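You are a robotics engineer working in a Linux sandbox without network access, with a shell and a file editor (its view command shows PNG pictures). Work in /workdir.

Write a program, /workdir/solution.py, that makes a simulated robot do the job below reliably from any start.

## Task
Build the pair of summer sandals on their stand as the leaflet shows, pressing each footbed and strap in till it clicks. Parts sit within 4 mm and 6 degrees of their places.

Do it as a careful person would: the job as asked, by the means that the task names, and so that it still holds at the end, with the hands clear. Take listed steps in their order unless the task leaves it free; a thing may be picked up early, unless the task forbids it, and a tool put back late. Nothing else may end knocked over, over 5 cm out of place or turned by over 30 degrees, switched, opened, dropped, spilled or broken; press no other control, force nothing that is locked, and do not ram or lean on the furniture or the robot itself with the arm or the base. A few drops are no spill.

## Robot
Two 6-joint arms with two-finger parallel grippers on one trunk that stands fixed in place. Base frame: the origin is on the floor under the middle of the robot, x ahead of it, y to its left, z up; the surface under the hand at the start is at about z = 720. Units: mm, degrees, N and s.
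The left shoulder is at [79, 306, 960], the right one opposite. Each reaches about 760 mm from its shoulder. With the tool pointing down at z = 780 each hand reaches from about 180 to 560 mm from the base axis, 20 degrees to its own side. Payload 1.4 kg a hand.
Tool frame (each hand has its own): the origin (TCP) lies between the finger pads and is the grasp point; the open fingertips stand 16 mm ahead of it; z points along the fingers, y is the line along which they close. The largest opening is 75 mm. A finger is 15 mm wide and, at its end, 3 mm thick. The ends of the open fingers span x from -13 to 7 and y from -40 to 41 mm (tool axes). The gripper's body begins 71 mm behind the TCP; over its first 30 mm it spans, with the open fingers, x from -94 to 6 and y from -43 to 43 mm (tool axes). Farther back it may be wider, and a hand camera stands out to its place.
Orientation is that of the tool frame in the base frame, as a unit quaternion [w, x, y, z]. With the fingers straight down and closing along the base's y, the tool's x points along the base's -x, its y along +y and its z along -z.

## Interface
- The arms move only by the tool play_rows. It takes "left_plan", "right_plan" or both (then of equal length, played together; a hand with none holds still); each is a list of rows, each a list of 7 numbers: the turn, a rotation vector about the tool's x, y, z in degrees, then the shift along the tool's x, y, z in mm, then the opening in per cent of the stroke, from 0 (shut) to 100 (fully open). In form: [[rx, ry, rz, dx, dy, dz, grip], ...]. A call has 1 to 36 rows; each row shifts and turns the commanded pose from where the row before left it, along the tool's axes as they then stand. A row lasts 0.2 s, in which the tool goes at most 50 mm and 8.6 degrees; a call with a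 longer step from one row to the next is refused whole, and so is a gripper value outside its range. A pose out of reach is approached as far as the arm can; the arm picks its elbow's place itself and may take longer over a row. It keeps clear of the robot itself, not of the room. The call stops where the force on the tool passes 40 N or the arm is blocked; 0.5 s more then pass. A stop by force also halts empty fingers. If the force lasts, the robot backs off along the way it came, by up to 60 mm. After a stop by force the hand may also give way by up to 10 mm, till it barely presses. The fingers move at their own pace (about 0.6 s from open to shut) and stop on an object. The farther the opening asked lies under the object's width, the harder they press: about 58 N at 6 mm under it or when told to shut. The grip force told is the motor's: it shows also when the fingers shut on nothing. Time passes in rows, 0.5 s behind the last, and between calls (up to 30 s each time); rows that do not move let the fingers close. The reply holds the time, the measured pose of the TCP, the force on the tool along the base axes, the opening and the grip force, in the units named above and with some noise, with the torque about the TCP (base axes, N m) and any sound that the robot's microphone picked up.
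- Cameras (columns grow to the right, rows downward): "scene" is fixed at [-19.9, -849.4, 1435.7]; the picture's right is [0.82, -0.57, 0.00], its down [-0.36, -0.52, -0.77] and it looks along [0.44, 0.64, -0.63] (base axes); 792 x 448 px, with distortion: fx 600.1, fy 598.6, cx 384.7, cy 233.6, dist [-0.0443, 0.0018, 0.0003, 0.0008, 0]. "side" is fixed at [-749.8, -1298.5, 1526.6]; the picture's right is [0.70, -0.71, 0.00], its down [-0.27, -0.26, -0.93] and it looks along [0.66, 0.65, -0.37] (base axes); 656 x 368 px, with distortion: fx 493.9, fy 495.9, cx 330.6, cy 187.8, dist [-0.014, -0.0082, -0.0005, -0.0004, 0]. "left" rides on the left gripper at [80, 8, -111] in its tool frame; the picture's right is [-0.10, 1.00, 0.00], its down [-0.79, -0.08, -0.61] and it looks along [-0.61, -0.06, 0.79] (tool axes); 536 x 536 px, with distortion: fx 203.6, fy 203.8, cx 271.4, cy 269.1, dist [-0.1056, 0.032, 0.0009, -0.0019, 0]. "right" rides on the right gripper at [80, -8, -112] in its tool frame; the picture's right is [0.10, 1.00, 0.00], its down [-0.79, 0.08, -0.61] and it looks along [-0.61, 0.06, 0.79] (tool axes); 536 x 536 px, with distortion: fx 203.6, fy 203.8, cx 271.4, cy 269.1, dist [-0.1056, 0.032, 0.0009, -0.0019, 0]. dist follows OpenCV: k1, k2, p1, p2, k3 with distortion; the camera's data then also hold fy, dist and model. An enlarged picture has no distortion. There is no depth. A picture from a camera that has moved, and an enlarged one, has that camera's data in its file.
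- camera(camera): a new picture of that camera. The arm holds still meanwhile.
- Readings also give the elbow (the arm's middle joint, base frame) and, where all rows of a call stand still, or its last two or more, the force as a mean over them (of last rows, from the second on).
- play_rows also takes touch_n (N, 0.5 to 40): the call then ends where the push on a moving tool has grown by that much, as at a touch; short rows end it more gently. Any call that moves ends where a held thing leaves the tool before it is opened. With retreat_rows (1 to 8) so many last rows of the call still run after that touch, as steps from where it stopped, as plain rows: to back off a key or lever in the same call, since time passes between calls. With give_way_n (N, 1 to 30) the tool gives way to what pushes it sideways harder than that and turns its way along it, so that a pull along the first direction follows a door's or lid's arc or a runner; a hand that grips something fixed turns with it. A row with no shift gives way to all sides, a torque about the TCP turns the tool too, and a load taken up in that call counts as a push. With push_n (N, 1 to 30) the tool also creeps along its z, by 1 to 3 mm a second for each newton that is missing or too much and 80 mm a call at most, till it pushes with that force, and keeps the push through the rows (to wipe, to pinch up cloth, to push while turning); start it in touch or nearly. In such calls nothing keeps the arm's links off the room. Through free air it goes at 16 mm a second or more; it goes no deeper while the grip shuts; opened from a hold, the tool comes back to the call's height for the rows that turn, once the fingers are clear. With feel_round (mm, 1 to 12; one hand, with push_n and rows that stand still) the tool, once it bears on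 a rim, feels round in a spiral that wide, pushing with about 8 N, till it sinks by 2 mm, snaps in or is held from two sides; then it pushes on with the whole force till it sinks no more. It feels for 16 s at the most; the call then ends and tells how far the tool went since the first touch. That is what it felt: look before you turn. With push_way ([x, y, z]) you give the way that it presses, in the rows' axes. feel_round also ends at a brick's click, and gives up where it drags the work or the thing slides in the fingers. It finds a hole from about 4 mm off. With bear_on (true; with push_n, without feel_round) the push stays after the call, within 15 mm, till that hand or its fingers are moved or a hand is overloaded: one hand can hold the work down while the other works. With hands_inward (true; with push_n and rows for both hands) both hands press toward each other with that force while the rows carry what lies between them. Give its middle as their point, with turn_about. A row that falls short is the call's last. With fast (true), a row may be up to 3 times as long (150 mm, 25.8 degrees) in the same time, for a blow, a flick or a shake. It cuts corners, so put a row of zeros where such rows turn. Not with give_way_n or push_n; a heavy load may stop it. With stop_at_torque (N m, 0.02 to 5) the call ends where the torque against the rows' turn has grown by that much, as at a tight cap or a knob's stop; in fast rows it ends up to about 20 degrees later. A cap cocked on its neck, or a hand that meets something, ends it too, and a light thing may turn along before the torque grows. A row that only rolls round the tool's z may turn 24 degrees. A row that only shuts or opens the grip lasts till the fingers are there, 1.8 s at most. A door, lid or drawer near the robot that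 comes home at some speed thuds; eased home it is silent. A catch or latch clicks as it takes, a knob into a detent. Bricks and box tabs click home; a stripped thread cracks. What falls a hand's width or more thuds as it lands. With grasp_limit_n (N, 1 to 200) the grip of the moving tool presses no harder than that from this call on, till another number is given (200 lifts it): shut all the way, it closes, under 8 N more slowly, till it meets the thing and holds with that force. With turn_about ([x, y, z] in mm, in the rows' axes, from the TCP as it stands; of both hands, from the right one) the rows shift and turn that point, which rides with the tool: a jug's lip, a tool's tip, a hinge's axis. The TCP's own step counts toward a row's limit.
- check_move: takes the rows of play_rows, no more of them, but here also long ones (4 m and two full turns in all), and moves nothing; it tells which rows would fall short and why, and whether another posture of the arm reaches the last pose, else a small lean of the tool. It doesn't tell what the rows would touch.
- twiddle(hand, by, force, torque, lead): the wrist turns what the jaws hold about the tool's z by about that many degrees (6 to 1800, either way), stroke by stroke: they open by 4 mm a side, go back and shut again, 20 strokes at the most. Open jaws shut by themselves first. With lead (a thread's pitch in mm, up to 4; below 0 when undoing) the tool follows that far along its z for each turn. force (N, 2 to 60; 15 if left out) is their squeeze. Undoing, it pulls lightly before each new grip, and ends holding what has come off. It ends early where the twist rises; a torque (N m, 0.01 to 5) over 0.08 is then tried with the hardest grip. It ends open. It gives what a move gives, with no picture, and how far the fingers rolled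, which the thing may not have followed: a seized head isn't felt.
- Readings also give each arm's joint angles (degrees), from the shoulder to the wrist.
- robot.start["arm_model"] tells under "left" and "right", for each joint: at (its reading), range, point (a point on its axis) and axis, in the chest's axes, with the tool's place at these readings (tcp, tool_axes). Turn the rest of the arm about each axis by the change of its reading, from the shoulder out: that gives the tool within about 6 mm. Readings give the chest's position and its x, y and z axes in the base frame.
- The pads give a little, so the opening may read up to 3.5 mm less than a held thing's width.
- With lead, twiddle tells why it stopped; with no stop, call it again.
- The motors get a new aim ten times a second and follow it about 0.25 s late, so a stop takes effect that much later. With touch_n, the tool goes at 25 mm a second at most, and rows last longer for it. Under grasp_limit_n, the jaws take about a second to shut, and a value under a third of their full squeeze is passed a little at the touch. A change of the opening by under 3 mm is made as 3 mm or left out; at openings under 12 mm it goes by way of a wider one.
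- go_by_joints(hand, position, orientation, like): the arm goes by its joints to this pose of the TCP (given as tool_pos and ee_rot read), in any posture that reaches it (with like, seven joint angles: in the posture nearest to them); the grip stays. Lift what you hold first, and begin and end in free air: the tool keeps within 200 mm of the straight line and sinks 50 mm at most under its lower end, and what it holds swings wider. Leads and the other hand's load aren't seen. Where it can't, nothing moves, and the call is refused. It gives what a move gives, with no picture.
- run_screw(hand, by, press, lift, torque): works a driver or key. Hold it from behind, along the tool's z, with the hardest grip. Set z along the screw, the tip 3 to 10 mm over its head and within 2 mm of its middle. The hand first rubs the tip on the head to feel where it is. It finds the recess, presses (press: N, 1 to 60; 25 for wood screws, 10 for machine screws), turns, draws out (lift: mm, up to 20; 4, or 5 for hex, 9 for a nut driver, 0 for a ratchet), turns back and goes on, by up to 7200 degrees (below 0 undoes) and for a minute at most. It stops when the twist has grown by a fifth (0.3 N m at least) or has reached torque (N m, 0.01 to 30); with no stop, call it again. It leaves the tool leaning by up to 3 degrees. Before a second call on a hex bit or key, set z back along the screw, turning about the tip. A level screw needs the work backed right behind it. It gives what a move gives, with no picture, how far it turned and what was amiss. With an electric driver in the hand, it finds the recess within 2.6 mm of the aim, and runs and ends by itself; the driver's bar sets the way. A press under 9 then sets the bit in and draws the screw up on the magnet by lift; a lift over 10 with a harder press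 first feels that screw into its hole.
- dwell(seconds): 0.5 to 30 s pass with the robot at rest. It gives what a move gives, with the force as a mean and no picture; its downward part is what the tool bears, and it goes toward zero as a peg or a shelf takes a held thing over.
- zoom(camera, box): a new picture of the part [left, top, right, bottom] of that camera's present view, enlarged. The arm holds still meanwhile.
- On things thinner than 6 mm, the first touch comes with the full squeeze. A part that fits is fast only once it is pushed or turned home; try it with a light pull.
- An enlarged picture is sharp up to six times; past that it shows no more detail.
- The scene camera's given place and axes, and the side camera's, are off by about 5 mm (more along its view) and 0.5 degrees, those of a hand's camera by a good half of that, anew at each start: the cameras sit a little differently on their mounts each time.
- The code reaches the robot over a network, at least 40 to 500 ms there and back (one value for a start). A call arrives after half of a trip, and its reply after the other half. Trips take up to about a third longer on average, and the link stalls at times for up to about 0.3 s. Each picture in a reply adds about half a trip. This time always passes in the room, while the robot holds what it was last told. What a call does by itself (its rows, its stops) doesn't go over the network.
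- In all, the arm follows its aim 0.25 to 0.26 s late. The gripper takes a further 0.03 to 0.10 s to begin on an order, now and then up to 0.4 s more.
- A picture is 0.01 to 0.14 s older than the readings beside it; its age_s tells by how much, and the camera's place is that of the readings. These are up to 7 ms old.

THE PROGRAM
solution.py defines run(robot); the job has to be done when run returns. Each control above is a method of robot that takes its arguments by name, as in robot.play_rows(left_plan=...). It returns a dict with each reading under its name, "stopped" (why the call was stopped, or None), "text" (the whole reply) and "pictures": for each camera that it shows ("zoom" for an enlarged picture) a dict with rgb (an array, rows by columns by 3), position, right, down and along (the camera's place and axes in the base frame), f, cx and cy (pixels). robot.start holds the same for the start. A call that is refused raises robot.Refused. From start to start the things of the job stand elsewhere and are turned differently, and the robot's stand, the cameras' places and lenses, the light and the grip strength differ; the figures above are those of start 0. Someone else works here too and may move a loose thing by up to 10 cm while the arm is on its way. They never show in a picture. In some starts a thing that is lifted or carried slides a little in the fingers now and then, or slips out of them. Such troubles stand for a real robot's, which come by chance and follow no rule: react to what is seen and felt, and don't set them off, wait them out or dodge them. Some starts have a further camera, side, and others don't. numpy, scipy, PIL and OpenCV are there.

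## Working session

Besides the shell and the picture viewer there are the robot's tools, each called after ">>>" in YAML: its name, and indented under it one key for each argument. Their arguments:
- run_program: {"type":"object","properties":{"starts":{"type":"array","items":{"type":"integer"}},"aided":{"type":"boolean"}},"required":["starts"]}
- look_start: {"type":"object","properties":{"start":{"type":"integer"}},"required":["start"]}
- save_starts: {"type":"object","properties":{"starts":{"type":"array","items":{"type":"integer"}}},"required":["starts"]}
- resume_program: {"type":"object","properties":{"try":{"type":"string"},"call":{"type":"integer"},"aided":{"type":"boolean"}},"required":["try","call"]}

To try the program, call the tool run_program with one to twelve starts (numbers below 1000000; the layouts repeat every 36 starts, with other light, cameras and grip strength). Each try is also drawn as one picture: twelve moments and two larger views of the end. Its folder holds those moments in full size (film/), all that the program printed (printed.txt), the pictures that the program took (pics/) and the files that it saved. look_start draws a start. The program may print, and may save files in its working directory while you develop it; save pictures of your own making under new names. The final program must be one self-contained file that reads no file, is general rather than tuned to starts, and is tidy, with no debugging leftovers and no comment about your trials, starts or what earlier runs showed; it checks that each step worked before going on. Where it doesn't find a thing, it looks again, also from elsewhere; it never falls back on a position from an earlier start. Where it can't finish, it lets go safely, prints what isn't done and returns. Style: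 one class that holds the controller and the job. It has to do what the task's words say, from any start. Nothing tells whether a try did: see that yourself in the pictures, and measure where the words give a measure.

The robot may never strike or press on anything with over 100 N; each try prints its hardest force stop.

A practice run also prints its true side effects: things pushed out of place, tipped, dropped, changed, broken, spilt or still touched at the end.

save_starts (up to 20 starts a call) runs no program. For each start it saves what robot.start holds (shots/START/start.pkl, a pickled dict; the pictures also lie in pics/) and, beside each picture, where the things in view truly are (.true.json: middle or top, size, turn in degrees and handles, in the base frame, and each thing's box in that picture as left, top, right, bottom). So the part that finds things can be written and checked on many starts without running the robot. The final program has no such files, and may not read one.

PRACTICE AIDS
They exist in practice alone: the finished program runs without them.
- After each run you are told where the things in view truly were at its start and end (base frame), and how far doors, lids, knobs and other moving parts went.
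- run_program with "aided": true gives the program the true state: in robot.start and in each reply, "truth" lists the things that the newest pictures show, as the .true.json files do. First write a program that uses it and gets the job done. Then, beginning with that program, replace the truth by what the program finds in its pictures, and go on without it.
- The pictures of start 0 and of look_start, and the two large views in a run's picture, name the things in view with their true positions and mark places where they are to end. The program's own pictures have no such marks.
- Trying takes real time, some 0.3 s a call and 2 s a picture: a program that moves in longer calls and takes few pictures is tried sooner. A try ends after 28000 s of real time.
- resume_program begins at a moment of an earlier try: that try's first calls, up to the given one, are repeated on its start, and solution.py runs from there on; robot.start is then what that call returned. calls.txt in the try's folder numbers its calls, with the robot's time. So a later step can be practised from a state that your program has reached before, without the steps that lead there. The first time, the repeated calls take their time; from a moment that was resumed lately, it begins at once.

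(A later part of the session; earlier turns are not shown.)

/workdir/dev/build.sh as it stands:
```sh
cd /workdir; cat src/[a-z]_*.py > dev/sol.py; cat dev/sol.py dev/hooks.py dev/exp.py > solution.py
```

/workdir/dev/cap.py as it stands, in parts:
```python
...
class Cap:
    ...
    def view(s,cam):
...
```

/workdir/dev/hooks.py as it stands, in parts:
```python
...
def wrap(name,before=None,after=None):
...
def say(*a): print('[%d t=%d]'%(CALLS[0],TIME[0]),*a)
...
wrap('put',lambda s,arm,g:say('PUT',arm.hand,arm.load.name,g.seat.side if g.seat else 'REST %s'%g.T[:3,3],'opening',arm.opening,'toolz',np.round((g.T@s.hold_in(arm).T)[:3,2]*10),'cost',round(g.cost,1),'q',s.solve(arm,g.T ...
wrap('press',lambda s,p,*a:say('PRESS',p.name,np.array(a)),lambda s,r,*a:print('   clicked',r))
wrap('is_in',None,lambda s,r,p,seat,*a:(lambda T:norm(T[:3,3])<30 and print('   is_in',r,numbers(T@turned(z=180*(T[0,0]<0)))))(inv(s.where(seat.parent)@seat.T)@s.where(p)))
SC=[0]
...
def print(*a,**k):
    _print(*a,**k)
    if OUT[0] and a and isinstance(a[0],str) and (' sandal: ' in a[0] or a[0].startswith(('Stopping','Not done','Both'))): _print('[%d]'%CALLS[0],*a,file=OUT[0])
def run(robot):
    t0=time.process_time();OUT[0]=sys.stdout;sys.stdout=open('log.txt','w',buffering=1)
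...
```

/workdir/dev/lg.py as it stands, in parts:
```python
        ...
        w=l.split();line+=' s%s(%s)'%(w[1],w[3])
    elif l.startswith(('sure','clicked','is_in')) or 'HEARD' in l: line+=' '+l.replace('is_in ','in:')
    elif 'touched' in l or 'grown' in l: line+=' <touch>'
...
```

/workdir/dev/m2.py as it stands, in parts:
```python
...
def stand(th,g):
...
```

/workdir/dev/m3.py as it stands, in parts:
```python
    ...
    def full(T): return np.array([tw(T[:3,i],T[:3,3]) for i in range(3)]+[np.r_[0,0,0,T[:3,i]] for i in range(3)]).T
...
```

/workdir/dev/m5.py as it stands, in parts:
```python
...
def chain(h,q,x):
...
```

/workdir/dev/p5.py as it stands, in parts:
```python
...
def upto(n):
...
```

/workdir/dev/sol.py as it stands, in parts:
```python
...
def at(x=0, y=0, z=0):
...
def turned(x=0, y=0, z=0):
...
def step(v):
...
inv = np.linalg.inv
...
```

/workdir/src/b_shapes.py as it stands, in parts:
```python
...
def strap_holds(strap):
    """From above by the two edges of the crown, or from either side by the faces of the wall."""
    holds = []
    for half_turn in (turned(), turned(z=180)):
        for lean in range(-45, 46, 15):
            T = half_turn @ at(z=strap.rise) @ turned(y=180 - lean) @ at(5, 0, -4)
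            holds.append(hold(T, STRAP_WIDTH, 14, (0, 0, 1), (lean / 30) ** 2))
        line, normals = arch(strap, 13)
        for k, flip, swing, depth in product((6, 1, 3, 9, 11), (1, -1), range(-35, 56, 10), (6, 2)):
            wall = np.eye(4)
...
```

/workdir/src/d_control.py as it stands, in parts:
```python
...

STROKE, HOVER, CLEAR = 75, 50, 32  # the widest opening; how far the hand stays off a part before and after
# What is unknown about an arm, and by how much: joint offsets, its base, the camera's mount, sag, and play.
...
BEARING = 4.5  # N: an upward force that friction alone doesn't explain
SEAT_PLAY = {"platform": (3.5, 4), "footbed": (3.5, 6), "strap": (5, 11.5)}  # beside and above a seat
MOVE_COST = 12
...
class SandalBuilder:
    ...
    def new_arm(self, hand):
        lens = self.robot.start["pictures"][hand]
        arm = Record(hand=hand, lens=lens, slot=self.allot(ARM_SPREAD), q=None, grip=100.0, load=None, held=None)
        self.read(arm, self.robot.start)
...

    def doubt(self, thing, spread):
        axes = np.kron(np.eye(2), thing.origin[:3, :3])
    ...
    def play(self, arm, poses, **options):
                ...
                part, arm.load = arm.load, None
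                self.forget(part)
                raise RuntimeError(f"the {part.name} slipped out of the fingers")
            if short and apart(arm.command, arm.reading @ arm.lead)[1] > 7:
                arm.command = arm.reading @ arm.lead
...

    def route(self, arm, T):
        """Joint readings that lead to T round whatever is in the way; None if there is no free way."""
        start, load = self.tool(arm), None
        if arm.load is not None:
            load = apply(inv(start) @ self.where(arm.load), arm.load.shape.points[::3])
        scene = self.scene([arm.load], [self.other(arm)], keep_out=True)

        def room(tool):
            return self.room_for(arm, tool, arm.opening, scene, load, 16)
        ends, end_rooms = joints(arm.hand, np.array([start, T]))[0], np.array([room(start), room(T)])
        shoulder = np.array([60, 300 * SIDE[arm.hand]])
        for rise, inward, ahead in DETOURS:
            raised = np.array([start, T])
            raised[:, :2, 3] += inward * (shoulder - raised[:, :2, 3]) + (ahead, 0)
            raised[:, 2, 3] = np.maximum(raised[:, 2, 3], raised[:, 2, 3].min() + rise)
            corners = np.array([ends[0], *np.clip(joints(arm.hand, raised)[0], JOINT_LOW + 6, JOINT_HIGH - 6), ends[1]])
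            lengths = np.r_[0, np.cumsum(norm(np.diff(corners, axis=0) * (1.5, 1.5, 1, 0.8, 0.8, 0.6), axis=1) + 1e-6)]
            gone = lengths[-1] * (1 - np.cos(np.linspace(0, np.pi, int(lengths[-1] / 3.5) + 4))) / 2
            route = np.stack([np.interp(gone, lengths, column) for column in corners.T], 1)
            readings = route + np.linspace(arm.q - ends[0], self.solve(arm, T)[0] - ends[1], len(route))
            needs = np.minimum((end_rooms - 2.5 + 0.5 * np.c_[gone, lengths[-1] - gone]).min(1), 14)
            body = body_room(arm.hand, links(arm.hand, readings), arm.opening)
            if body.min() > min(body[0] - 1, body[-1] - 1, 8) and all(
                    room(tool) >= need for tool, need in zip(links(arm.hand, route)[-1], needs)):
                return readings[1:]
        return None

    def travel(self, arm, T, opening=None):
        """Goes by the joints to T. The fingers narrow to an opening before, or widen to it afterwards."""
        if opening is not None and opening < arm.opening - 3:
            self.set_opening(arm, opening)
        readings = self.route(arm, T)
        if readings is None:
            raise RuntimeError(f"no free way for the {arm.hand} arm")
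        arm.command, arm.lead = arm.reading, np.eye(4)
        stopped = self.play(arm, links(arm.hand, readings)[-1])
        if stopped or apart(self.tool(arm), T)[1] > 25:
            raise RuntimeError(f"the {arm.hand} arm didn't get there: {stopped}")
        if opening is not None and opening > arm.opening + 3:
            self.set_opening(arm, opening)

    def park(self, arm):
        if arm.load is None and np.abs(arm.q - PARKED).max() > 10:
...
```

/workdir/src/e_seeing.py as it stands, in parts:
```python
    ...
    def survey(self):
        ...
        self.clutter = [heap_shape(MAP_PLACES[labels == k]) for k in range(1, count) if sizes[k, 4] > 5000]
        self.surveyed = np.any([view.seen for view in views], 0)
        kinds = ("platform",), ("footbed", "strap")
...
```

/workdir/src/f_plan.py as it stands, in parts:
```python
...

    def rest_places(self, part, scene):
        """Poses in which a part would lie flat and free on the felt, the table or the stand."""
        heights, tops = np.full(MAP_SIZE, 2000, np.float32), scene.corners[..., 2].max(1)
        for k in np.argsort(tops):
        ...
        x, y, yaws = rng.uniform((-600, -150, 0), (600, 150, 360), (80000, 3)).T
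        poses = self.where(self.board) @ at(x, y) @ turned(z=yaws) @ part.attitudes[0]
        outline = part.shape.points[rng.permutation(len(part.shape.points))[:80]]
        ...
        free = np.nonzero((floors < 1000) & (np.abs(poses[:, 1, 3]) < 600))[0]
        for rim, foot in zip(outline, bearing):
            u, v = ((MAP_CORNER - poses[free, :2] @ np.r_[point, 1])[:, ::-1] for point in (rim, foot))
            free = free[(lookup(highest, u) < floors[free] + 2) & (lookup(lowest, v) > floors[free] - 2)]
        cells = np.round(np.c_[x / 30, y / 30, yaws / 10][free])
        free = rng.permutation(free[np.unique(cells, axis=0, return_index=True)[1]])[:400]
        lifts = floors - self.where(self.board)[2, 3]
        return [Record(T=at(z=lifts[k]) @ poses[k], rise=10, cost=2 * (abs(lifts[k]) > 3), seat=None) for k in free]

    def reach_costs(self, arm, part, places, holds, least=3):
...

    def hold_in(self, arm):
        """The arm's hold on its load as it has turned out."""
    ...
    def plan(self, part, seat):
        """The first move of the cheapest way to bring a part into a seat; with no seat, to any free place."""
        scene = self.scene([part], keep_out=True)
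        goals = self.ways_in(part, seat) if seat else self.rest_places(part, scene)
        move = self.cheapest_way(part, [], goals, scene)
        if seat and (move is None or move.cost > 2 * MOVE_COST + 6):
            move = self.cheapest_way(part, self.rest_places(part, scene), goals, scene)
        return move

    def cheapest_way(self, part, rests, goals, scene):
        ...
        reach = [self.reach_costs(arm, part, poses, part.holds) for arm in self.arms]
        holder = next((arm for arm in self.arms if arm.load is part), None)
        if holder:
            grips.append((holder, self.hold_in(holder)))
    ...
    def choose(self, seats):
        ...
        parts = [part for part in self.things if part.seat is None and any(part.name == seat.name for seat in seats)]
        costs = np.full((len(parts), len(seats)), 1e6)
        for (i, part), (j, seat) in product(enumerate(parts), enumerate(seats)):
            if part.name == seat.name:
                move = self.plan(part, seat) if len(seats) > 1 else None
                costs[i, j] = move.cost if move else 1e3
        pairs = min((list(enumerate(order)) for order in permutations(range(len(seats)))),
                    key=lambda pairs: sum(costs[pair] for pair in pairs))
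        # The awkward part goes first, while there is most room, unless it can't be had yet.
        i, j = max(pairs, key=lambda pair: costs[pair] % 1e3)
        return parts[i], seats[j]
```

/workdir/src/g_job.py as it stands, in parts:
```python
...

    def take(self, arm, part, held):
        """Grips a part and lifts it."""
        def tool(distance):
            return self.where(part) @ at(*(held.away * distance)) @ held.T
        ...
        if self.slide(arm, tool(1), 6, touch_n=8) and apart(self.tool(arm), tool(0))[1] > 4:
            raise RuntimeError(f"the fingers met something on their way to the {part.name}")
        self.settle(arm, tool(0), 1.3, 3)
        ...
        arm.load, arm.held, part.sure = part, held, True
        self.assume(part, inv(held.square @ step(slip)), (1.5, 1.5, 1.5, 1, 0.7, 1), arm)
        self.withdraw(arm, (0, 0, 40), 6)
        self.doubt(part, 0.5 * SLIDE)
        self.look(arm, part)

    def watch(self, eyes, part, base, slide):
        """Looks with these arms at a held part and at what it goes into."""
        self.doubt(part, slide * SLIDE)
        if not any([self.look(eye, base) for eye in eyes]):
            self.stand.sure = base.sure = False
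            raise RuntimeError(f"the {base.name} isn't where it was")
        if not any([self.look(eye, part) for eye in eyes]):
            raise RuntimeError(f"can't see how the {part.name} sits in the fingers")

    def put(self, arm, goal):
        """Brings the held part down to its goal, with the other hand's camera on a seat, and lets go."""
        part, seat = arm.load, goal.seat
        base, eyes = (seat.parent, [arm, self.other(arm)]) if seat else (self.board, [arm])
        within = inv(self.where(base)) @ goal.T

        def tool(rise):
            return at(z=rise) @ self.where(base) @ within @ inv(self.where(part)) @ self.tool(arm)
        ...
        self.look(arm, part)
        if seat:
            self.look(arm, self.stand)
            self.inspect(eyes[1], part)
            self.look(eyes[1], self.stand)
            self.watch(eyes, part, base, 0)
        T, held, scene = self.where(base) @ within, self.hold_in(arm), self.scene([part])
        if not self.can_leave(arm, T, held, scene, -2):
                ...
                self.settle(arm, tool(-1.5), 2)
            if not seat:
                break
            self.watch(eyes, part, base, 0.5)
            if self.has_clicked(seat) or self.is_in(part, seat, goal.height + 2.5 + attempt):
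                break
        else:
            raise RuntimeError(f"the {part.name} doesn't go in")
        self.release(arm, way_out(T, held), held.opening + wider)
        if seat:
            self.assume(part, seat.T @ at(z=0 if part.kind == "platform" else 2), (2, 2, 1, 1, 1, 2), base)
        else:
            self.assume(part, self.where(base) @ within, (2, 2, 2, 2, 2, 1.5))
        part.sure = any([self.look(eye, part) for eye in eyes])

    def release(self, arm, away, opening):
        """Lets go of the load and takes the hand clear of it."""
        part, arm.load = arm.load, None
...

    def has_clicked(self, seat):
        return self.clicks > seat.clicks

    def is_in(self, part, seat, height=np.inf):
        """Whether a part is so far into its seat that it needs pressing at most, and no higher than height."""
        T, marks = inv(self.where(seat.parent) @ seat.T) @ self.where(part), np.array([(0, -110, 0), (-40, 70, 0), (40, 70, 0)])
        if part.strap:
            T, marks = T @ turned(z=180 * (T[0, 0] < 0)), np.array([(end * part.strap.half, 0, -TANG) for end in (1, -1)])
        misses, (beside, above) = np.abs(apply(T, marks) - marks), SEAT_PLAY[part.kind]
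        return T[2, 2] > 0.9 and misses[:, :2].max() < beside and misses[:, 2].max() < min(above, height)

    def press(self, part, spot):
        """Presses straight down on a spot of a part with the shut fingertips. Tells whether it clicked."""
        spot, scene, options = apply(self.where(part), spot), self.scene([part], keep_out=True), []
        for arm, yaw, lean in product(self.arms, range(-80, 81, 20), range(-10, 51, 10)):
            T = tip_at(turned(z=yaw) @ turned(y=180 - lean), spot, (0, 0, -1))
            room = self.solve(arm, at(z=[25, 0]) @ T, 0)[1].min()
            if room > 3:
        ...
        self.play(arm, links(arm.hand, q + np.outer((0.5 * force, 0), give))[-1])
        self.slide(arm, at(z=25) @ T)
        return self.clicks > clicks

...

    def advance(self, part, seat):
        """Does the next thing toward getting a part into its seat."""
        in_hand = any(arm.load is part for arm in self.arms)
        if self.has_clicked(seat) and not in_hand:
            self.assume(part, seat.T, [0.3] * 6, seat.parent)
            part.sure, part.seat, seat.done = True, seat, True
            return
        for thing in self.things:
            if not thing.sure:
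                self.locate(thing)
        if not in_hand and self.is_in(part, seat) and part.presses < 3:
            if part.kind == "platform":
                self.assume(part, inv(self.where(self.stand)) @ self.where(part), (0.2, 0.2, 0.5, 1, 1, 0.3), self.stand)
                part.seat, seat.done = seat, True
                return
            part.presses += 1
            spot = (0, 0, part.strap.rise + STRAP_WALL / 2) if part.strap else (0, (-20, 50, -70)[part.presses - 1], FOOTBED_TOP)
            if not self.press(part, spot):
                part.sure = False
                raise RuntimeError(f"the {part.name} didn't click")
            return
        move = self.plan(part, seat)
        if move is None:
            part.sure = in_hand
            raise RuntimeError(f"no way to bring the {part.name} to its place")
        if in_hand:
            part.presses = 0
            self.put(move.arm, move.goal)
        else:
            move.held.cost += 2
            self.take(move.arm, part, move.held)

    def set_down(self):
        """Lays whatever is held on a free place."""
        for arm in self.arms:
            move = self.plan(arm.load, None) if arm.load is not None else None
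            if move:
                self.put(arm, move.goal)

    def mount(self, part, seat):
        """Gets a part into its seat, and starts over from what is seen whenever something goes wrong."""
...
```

```bash
cd /workdir && rm -rf src_bak3 && cp -r src src_bak3 && cd dev && python3 - <<'E'
from sub import sub
f='src/b_shapes.py'
sub(f,'''    """From above by the two edges of the crown, or from either side by the faces of the wall."""
    holds = []
    for half_turn in (turned(), turned(z=180)):
        for lean in range(-45, 46, 15):
            T = half_turn @ at(z=strap.rise) @ turned(y=180 - lean) @ at(5, 0, -4)
            holds.append(hold(T, STRAP_WIDTH, 14, (0, 0, 1), (lean / 30) ** 2))
        line, normals = arch(strap, 13)
''','''    """By the two edges of the crown or from either side by the faces of the wall; in need, at a leg or a tang."""
    holds, (line, normals) = [], arch(strap, 13)
    for half_turn in (turned(), turned(z=180)):
        for k, lean in chain(product([6], range(-45, 46, 15)), product((1, 3, 9, 11), (-30, 0, 30))):
            T = half_turn @ at(*line[k]) @ turned(y=np.degrees(np.arctan2(*normals[k, ::2])))
            holds.append(hold(T @ turned(y=180 - lean) @ at(5, 0, -4), STRAP_WIDTH, 14, T[:3, 2], (lean / 30) ** 2 + 20 * (k != 6)))
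        for yaw, lean in product((90, -90), (-25, 0, 25, 50)):
            T = tip_at(turned(z=yaw) @ turned(y=-lean), np.array([strap.half, 0, -3]), (0, 0, 1))
            holds.append(hold(half_turn @ T, STRAP_WALL, 18, (0, 0, -1), 20))
''')
f='src/d_control.py'
sub(f,"slot=self.allot(ARM_SPREAD), q=None, grip=100.0, load=None, held=None)","slot=self.allot(ARM_SPREAD), q=None, grip=100.0, load=None, held=None, bumps=0)")
sub(f,'''    def doubt(self, thing, spread):''','''    def distrust(self, arm):
        """Marks the movable things round a hand for a new look."""
        for thing in self.things:
            if self.known(thing) and thing.holds and thing is not arm.load and (thing.seat is None or thing.kind == "platform"):
                thing.sure &= clearance(placed(thing.shape, self.where(thing)), self.tool(arm)[:3, 3], 0, 150) >= 150

    def doubt(self, thing, spread):''')
sub(f,'''                self.forget(part)
                raise''','''                self.forget(part)
                self.distrust(arm)
                raise''')
s=open('../'+f).read();a=s.index('    def route(');b=s.index('    def travel(')
s=s[:a]+'''    def route(self, arm, T):
        """Joint readings that lead to T round whatever is in the way; None if there is no free way."""
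        start, load = self.tool(arm), None
        if arm.load is not None:
            load = apply(inv(start) @ self.where(arm.load), arm.load.shape.points[::3])
        scene = self.scene([arm.load], [self.other(arm)], keep_out=True)

        def room(tool, enough=16):
            return self.room_for(arm, tool, arm.opening, scene, load, enough)
        ends, end_rooms = joints(arm.hand, np.array([start, T]))[0], np.array([room(start), room(T)])
        shoulder = np.array([60, 300 * SIDE[arm.hand]])
        for rise, inward, ahead in DETOURS[min(2 * arm.bumps, 4):]:
            raised = np.array([start, T])
            raised[:, :2, 3] += inward * (shoulder - raised[:, :2, 3]) + (ahead, 0)
            raised[:, 2, 3] = np.maximum(raised[:, 2, 3], raised[:, 2, 3].min() + rise)
            corners = np.array([ends[0], *np.clip(joints(arm.hand, raised)[0], JOINT_LOW + 6, JOINT_HIGH - 6), ends[1]])
            lengths = np.r_[0, np.cumsum(norm(np.diff(corners, axis=0) * (1.5, 1.5, 1, 0.8, 0.8, 0.6), axis=1) + 1e-6)]
            gone = lengths[-1] * (1 - np.cos(np.linspace(0, np.pi, int(lengths[-1] / 3.5) + 4))) / 2
            route = np.stack([np.interp(gone, lengths, column) for column in corners.T], 1)
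            errors = np.linspace(arm.q - ends[0], self.solve(arm, T)[0] - ends[1], len(route))
            needs = np.minimum((end_rooms - 2.5 + 0.5 * np.c_[gone, lengths[-1] - gone]).min(1), 14)
            body, tools = body_room(arm.hand, links(arm.hand, route + errors), arm.opening), links(arm.hand, route)[-1]
            if body.min() > min(body[0] - 1, body[-1] - 1, 8) and all(room(tool) >= need for tool, need in zip(tools, needs)):
                if load is not None and not arm.bumps:
                    route = joints(arm.hand, self.lowered(arm, tools, room))[0]
                return (route + errors)[1:]
        return None

    def lowered(self, arm, tools, room):
        """A way brought as low as is safe, so that a load that slips out doesn't fall far."""
        sinks = np.zeros(len(tools))
        for k in range(1, len(tools) - 1):
            lower = at(z=-10.0 * np.arange(1, 25)) @ tools[k]
            for T, reach in zip(lower, self.solve(arm, lower)[1]):
                if reach < 7 or room(T, SKIM) < SKIM:
                    break
                sinks[k] += 10
        rows_apart = np.abs(np.subtract.outer(np.arange(len(tools)), np.arange(len(tools))))
        return at(z=-(sinks + 10 * np.maximum(rows_apart - 1, 0)).min(1)) @ tools

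'''+s[b:]
open('../'+f,'w').write(s)
sub(f,'''        if stopped or apart(self.tool(arm), T)[1] > 25:
            raise RuntimeError(f"the {arm.hand} arm didn't get there: {stopped}")
''','''        if stopped or apart(self.tool(arm), T)[1] > 25:
            arm.bumps += 1
            self.distrust(arm)
            raise RuntimeError(f"the {arm.hand} arm was held up on its way")
        arm.bumps = 0
''')
sub(f,"STROKE, HOVER, CLEAR = 75, 50, 32  # the widest opening; how far the hand stays off a part before and after","STROKE = 75  # the widest opening\nHOVER, CLEAR, SKIM = 50, 32, 30  # how far the hand stays off things before a grip, after it, and with a load")
sub(f,'''SEAT_PLAY = {"platform": (3.5, 4), "footbed": (3.5, 6), "strap": (5, 11.5)}  # beside and above a seat''','''SHIFT = np.array([0, 0, 0.7, 1.5, 1.5, 0])  # how far a touch tends to push a platform
SEAT_PLAY = {"platform": (2.4, 4), "footbed": (3.5, 6), "strap": (5, 11.5)}  # beside and above a seat''')

f='src/e_seeing.py'
sub(f,"self.surveyed = np.any([view.seen for view in views], 0)","self.surveyed = np.any([view.seen for view in views], 0) & ~cloth")

f='src/f_plan.py'
sub(f,'''    def rest_places(self, part, scene):
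        """Poses in which a part would lie flat and free on the felt, the table or the stand."""
''','''    def rest_places(self, part, scene, tilt=0):
        """Poses in which a part would lie flat and free on the felt, the table or the stand, or topple from a tilt."""
        attitude = part.attitudes[0]
        if part.strap:
            top = at(z=100) @ self.where(part) if part.holder not in self.arms else self.tool(part.holder) @ at(z=-100)
            attitude = resting(part.shape, turned(x=90 + tilt) @ turned(z=180 * ((inv(self.where(part)) @ top)[1, 3] < 0)))
'''.replace("part.holder not in self.arms","not self.holder_of(part)"))
sub(f,"@ turned(z=yaws) @ part.attitudes[0]","@ turned(z=yaws) @ attitude")
sub(f,'''        for rim, foot in zip(outline, bearing):
            u, v = ((MAP_CORNER - poses[free, :2] @ np.r_[point, 1])[:, ::-1] for point in (rim, foot))
            free = free[(lookup(highest, u) < floors[free] + 2) & (lookup(lowest, v) > floors[free] - 2)]
        cells = np.round(np.c_[x / 30, y / 30, yaws / 10][free])
        free = rng.permutation(free[np.unique(cells, axis=0, return_index=True)[1]])[:400]
''','''        for rim, foot in zip(outline, bearing):
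            u, v = ((MAP_CORNER - poses[free, :2] @ np.r_[point, 1])[:, ::-1] for point in (rim, foot))
            free = free[(lookup(highest, u) < floors[free] + 2) & (lookup(lowest, v) > floors[free] - 2)]
        for point in np.concatenate([outline * (0.6, 1, 1), outline * (0.2, 1, 1)]):
            free = free[lookup(highest, (MAP_CORNER - poses[free, :2] @ np.r_[point, 1])[:, ::-1]) < floors[free] + 2]
        cells = np.round(np.c_[x / 30, y / 30, yaws / 10][free])
        free = np.sort(free[np.unique(cells, axis=0, return_index=True)[1]])[:400]
''')
sub(f,'''        """The first move of the cheapest way to bring a part into a seat; with no seat, to any free place."""
        scene = self.scene([part], keep_out=True)
        goals = self.ways_in(part, seat) if seat else self.rest_places(part, scene)
        move = self.cheapest_way(part, [], goals, scene)
        if seat and (move is None or move.cost > 2 * MOVE_COST + 6):
            move = self.cheapest_way(part, self.rest_places(part, scene), goals, scene)
        return move
''','''        """The first move of the cheapest way to bring a part into a seat."""
        scene, goals = self.scene([part], keep_out=True), self.ways_in(part, seat)
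        move = self.cheapest_way(part, [], goals, scene)
        if move is None or move.cost > 2 * MOVE_COST + 6:
            move = self.cheapest_way(part, self.rest_places(part, scene), goals, scene)
        return move

    def plan_rest(self, part):
        """A move that brings a part to any free place."""
        scene = self.scene([part], keep_out=True)
        moves = (self.cheapest_way(part, [], self.rest_places(part, scene, tilt), scene)
                 for tilt in ((0, 30, -30, 50, -50) if part.strap else (0,)))
        return next(filter(None, moves), None)
''')
sub(f,"        holder = next((arm for arm in self.arms if arm.load is part), None)\n","        holder = self.holder_of(part)\n")
sub(f,'''    def hold_in(self, arm):''','''    def holder_of(self, part):
        return next((arm for arm in self.arms if arm.load is part), None)

    def hold_in(self, arm):''')
sub(f,'''        costs = np.full((len(parts), len(seats)), 1e6)
        for (i, part), (j, seat) in product(enumerate(parts), enumerate(seats)):
            if part.name == seat.name:
                move = self.plan(part, seat) if len(seats) > 1 else None
                costs[i, j] = move.cost if move else 1e3
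''','''        if len(seats) == 1:
            return parts[0], seats[0]
        costs, blocked = np.full((len(parts), len(seats)), np.inf), 1000
        for (i, part), (j, seat) in product(enumerate(parts), enumerate(seats)):
            if part.name == seat.name:
                move = self.plan(part, seat) if self.known(part) and self.known(seat.parent) else None
                costs[i, j] = move.cost if move else blocked
''')
sub(f,"i, j = max(pairs, key=lambda pair: costs[pair] % 1e3)","i, j = max(pairs, key=lambda pair: (costs[pair] < blocked, costs[pair]))")

f='src/g_job.py'
sub(f,'''    def take(self, arm, part, held):
        """Grips a part and lifts it."""
''','''    def grip(self, arm, part, held):
        """Goes to a part, looks at it closely and grips it."""
''')
sub(f,'''            raise RuntimeError(f"the fingers met something on their way to the {part.name}")''','''            self.distrust(arm)
            raise RuntimeError(f"the fingers met something on their way to the {part.name}")''')
sub(f,'''        self.assume(part, inv(held.square @ step(slip)), (1.5, 1.5, 1.5, 1, 0.7, 1), arm)
        self.withdraw(arm, (0, 0, 40), 6)
        self.doubt(part, 0.5 * SLIDE)
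        self.look(arm, part)
''','''        self.assume(part, inv(held.square @ step(slip)), (1.5, 1.5, 1.5, 1, 0.7, 1), arm)

    def take(self, arm, part, held):
        self.grip(arm, part, held)
        self.withdraw(arm, (0, 0, 40), 6)
        self.doubt(part, 0.5 * SLIDE)
        self.look(arm, part)

    def straighten(self, arm, platform, held, seat):
        """Slides a platform that lies a little off its place onto it."""
        self.grip(arm, platform, held)
        for _ in range(4):
            self.look(arm, self.stand)
            self.watch([arm], platform, None, 0.3)
            if self.misses(platform, seat)[0] < 1:
                break
            self.settle(arm, self.where(self.stand) @ seat.T @ at(z=1) @ inv(self.where(platform)) @ self.tool(arm), 0.8, 2)
        self.release(arm, np.array([0, 0, 1]), held.opening)
        self.look(arm, self.stand)
        platform.sure = self.look(arm, platform)
''')
sub(f,'''        if not any([self.look(eye, base) for eye in eyes]):
            self.stand.sure = base.sure = False
''','''        if base is not None and not any([self.look(eye, base) for eye in eyes]):
            self.stand.sure = base.sure = False
''')
sub(f,'''            if not seat:
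                break
            self.watch(eyes, part, base, 0.5)''','''            if not seat:
                break
            if base is not self.stand:
                self.doubt(base, SHIFT)
            self.watch(eyes, part, base, 0.5)''')
sub(f,'''        if seat:
            self.assume(part, seat.T @ at(z=0 if part.kind == "platform" else 2), (2, 2, 1, 1, 1, 2), base)
        else:
            self.assume(part, self.where(base) @ within, (2, 2, 2, 2, 2, 1.5))
        part.sure = any([self.look(eye, part) for eye in eyes])
''','''        if not seat:
            self.assume(part, self.where(base) @ within, (2, 2, 2, 2, 2, 1.5))
        elif base is self.stand:
            self.assume(part, seat.T, (2, 2, 1, 1.5, 1.5, 2), base)
        else:
            self.assume(part, seat.T @ at(z=2), (2, 2, 1, 1, 1, 2), base)
            self.recheck(eyes, base)
        part.sure = any([self.look(eye, part) for eye in eyes])

    def recheck(self, eyes, platform):
        """Looks whether a platform that has been worked on still lies where it did."""
        self.doubt(platform, SHIFT)
        for eye in eyes:
            self.look(eye, self.stand)
        platform.sure = any([self.look(eye, platform) for eye in eyes])
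''')
s=open('../'+f).read();a=s.index('    def has_clicked');b=s.index('    def press(')
s=s[:a]+'''    def has_clicked(self, seat):
        return seat.parent is not self.stand and self.clicks > seat.clicks

    def misses(self, part, seat):
        """How far a part is beside and above its seat."""
        T, marks = inv(self.where(seat.parent) @ seat.T) @ self.where(part), np.array([(0, -110, 0), (-40, 70, 0), (40, 70, 0)])
        if part.strap:
            T, marks = T @ turned(z=180 * (T[0, 0] < 0)), np.array([(end * part.strap.half, 0, -TANG) for end in (1, -1)])
        inner = marks * (0.3 if part.kind == "platform" else 1)
        above = np.abs(apply(T, marks)[:, 2] - marks[:, 2]).max() if T[2, 2] > 0.9 else np.inf
        return norm((apply(T, inner) - inner)[:, :2], axis=1).max(), above

    def is_in(self, part, seat, height=np.inf):
        """Whether a part is so far into its seat that it needs pressing at most, and no higher than height."""
        return all(self.misses(part, seat) < np.minimum(SEAT_PLAY[part.kind], (np.inf, height)))

'''+s[b:]
a=s.index('    def advance(');b=s.index('def run(robot)')
s=s[:a]+'''    def advance(self, part, seat):
        """Does the next thing toward getting a part into its seat."""
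        in_hand = self.holder_of(part)
        if self.has_clicked(seat) and not in_hand and part.seat is None:
            self.assume(part, seat.T, [0.3] * 6, seat.parent)
            part.sure, part.seat = True, seat
        for thing in self.things:
            if not thing.sure:
                self.locate(thing)
        for platform in [thing for thing in self.things if thing.kind == "platform" and thing.seat]:
            if self.holder_of(platform) or not in_hand and not self.is_in(platform, platform.seat):
                return self.move(platform, platform.seat)
        if part.seat is seat:
            seat.done = True
        elif in_hand or not self.is_in(part, seat) or part.presses == 3:
            self.move(part, seat)
        elif part.kind == "platform":
            self.assume(part, inv(self.where(self.stand)) @ self.where(part), (0.2, 0.2, 0.5, 1, 1, 0.3), self.stand)
            part.seat = seat
        else:
            part.presses += 1
            spot = (0, 0, part.strap.rise + STRAP_WALL / 2) if part.strap else (0, (-20, 50, -70)[part.presses - 1], FOOTBED_TOP)
            if not self.press(part, spot, seat.parent):
                part.sure = False
                raise RuntimeError(f"the {part.name} didn't click")

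    def move(self, part, seat):
        """Takes a part up or puts it down, as the cheapest way into its seat asks; failing that, to any other place."""
        in_hand = self.holder_of(part)
        move = self.plan(part, seat) or self.plan_rest(part)
        if move is None:
            part.sure, self.clutter = bool(in_hand), []
            raise RuntimeError(f"no way to bring the {part.name} to its place")
        if in_hand:
            part.presses = 0
            self.put(move.arm, move.goal)
            return
        move.held.cost += 2
        if part.kind == "platform" and move.goal.seat and np.all(np.less(self.misses(part, seat), (8, 3))):
            self.straighten(move.arm, part, move.held, seat)
        else:
            self.take(move.arm, part, move.held)

    def set_down(self):
        """Lays whatever is held on a free place."""
        for arm in self.arms:
            move = self.plan_rest(arm.load) if arm.load is not None else None
            if move:
                self.put(arm, move.goal)

    def mount(self, part, seat):
        """Gets a part into its seat, and starts over from what is seen whenever something goes wrong."""
        troubles, troubled, seat.clicks = 0, False, self.clicks
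        for _ in range(50):
            try:
                if troubled:
                    self.back_off()
                    if troubles % 4 == 3:
                        self.set_down()
                troubled = False
                self.advance(part, seat)
            except (RuntimeError, self.robot.Refused) as trouble:
                print(f"{seat.side} sandal: {trouble}")
                troubles, troubled = troubles + (4 if isinstance(trouble, LookupError) else 1), True
            if seat.done:
                return
            if troubles >= 16:
                break
        raise RuntimeError(f"gave up on the {part.name}")

    def withdraw_hands(self):
        """Lays down what is held and parks the arms."""
        for _ in range(4):
            try:
                self.back_off()
                self.set_down()
                for arm in self.arms:
                    if arm.load is not None:
                        self.slide(arm, at(z=TABLE_Z - self.tool(arm)[2, 3]) @ self.tool(arm), 4, touch_n=5)
                        self.release(arm, -self.tool(arm)[:3, 2], arm.held.opening)
                    self.park(arm)
                return
            except (RuntimeError, self.robot.Refused) as trouble:
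                print(f"Withdrawing: {trouble}")

    def build(self):
        try:
            self.survey()
            for seats in self.steps:
                while not all(seat.done for seat in seats):
                    self.mount(*self.choose([seat for seat in seats if not seat.done]))
        except (RuntimeError, self.robot.Refused) as trouble:
            print(f"Stopping: {trouble}")
        self.withdraw_hands()
        missing = [f"{seat.name} ({seat.side} sandal)" for seats in self.steps for seat in seats if not seat.done]
        print("Not done: " + ", ".join(missing) if missing else "Both sandals are built.")


'''.replace('(4 if isinstance(trouble, LookupError) else 1)','(5 if "find" in str(trouble) else 1)')+s[b:]
open('../'+f,'w').write(s)
sub(f,"    def press(self, part, spot):","    def press(self, part, spot, platform):")
sub(f,'''        self.slide(arm, at(z=25) @ T)
        return self.clicks > clicks''','''        self.slide(arm, at(z=30) @ T)
        if self.can_open(arm, self.tool(arm)):
            self.set_opening(arm, STROKE)
        self.recheck([arm], platform)
        return self.clicks > clicks''')
f='dev/hooks.py'
sub(f,"wrap('press',lambda s,p,*a:say('PRESS',p.name,np.array(a))","wrap('straighten',lambda s,arm,p,h,o:say('STRAIGHTEN',arm.hand,p.name,np.array(s.misses(p,o))),lambda s,r,arm,p,h,o:print('   now',np.array(s.misses(p,o))))\nwrap('recheck',None,lambda s,r,e,p:print('   plat',np.array(s.misses(p,p.seat))))\nwrap('press',lambda s,p,*a:say('PRESS',p.name,np.array(a[0]))")
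sub(f,"and print('   is_in',r,","and (p.seat is None or not r) and print('   is_in',r,")
sub(f,"a[0].startswith(('Stopping',","a[0].startswith(('Withdrawing','Stopping',")
sub('dev/lg.py',"('sure','clicked','is_in')","('sure','clicked','is_in','plat ','now ')")
E
sh build.sh; export OMP_NUM_THREADS=1; python3 p2.py 22 5 0 > /tmp/a.txt & python3 p2.py 30 34 9; wait; cat /tmp/a.txt
```

```text
30 lp:l17>(389,18,743)r1 rp:r1 lf:r2 rf:l2 rs:l29>(388,330,738)l8 rs:r8 ws:r20>(425,-263,738)r5 ws:l8 bs:r2 bs:l2 14s
34 lp:l1 rp:r1 rf:l7 lf:r1 rs:r11 rs:l3 ws:l24>(450,238,738)l8 ws:r23>(269,134,738)l9 bs:r4 bs:r4 40s
9 lp:l1 rp:r1 rf:l9 lf:r1 rs:l14 rs:r11 ws:r25>(389,99,738)l10 ws:l9 bs:r6 bs:r5 45s
22 rp:r17>(421,-99,743)r2 lp:NONE rf:l16>(475,183,729)l2 lf:r15>(401,-397,729)r1 rs:r31>(492,-454,738)r16 rs:l2 ws:r13 ws:l12 bs:r3 bs:r2 23s
5 lp:l17>(476,226,729)l4 rp:l8 lf:r18>(400,-182,729)l5 rf:l1 rs:l11 rs:r3 ws:l19>(439,222,738)l4 ws:r10 bs:l4 bs:l2 19s
0 lp:l1 rp:r1 rf:l5 lf:r1 rs:r23>(375,114,738)l7 rs:l5 ws:l4 ws:r3 bs:r3 bs:r2 10s
```

```bash
cd /workdir/dev && cat > p7.py <<'E'
from p5 import *
s,p,o=upto(22);sc=s.scene([p],keep_out=True);R=s.rest_places(p,sc);print(len(R))
M=np.full((630,1440,3),255,np.uint8)
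for k in np.argsort(sc.corners[...,2].max(1)):
    z=sc.corners[k,:,2].max();cv2.fillConvexPoly(M,cv2.convexHull((MAP_CORNER-sc.corners[k,:,:2])[:,::-1].astype(np.int32)),[int(np.clip(255-(z-720)*4,40,255))]*3)
for r in R:
    a,b=(MAP_CORNER-apply(r.T,[(0,-117,0),(0,117,0)])[:,:2])[:,::-1].astype(int);cv2.line(M,tuple(a),tuple(b),(0,0,255),1)
cv2.imwrite('/tmp/a.png',M)
E
python3 p7.py
```

```text
131
```

View /tmp/a.png

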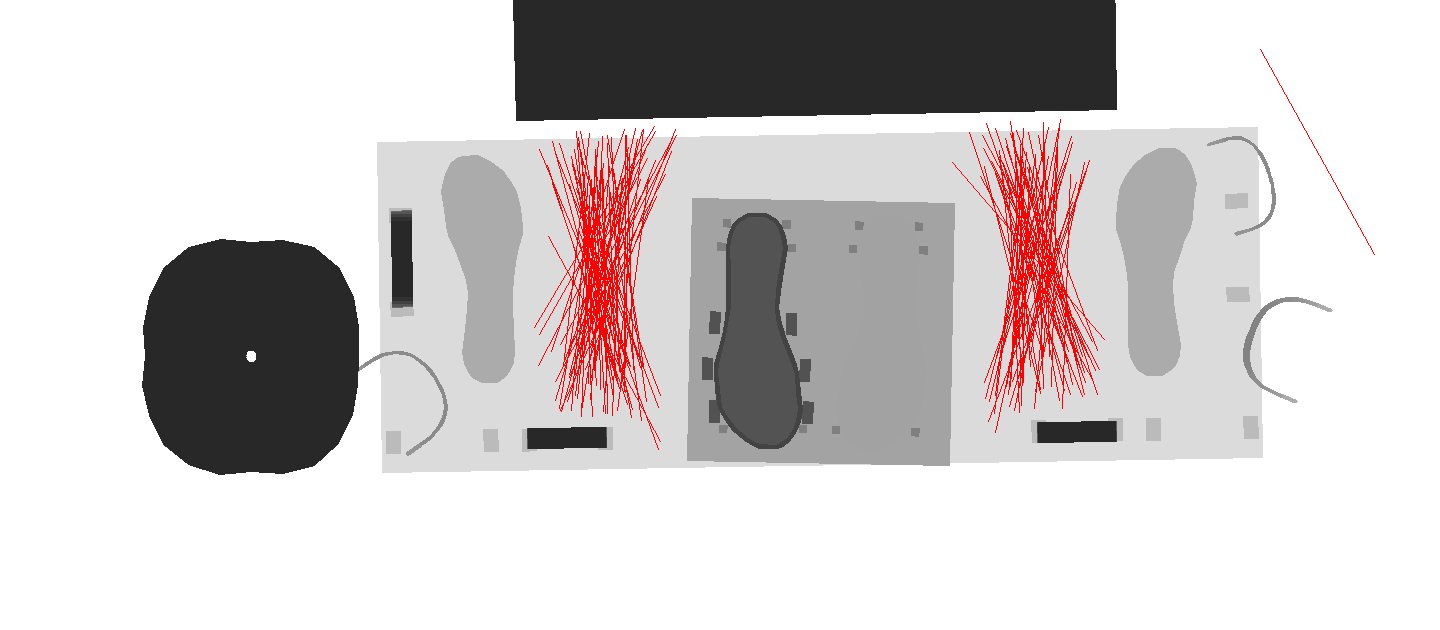

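```bash
cd /workdir; wc -l src/*.py; ls dev runs | head -100
```

```text
  190 src/a_geometry.py
  212 src/b_shapes.py
  259 src/c_vision.py
  361 src/d_control.py
  225 src/e_seeing.py
  153 src/f_plan.py
  292 src/g_job.py
 1692 total
dev:
G7.pkl
T72.npy
Vprint.npy
Vprint2.npy
__pycache__
body.py
body2.py
body3.py
body4.py
body5.py
body5b.py
body6.py
body7.py
build.sh
bund.py
cap.py
crop.py
det1.py
det2.py
det2s.py
det3.py
drift.py
dv.py
exp.py
exp_ov.py
fit0.py
fits.pkl
fr.py
fr2.py
hooks.py
hooks_old.py
kin.py
lg.py
m1.py
m2.py
m3.py
m4.py
m5.py
m6.py
m7.py
mon.sh
mont.py
mv.py
off.py
ov.py
p1.py
p2.py
p3.py
p4.py
p5.py
p6.py
p7.py
pal.py
plat.pkl
r1.py
rw.py
sf1.py
sf2.py
sf3.py
sf4.py
shapefit.py
sol.py
st.py
sub.py
t1.py
th.py
views.pkl
vis0.py

runs:
002_start1
004_start0
005_start0
006_start0
007_start34
008_start10
008_start15
008_start20
008_start7
009_start0
009_start12
009_start13
009_start2
009_start3
009_start9
010_start2
011_start2
012_start2
013_start2
014_start0
014_start34
015_start1
015_start11
015_start16
015_start21
015_start22
015_start25
015_start28
015_start30
```

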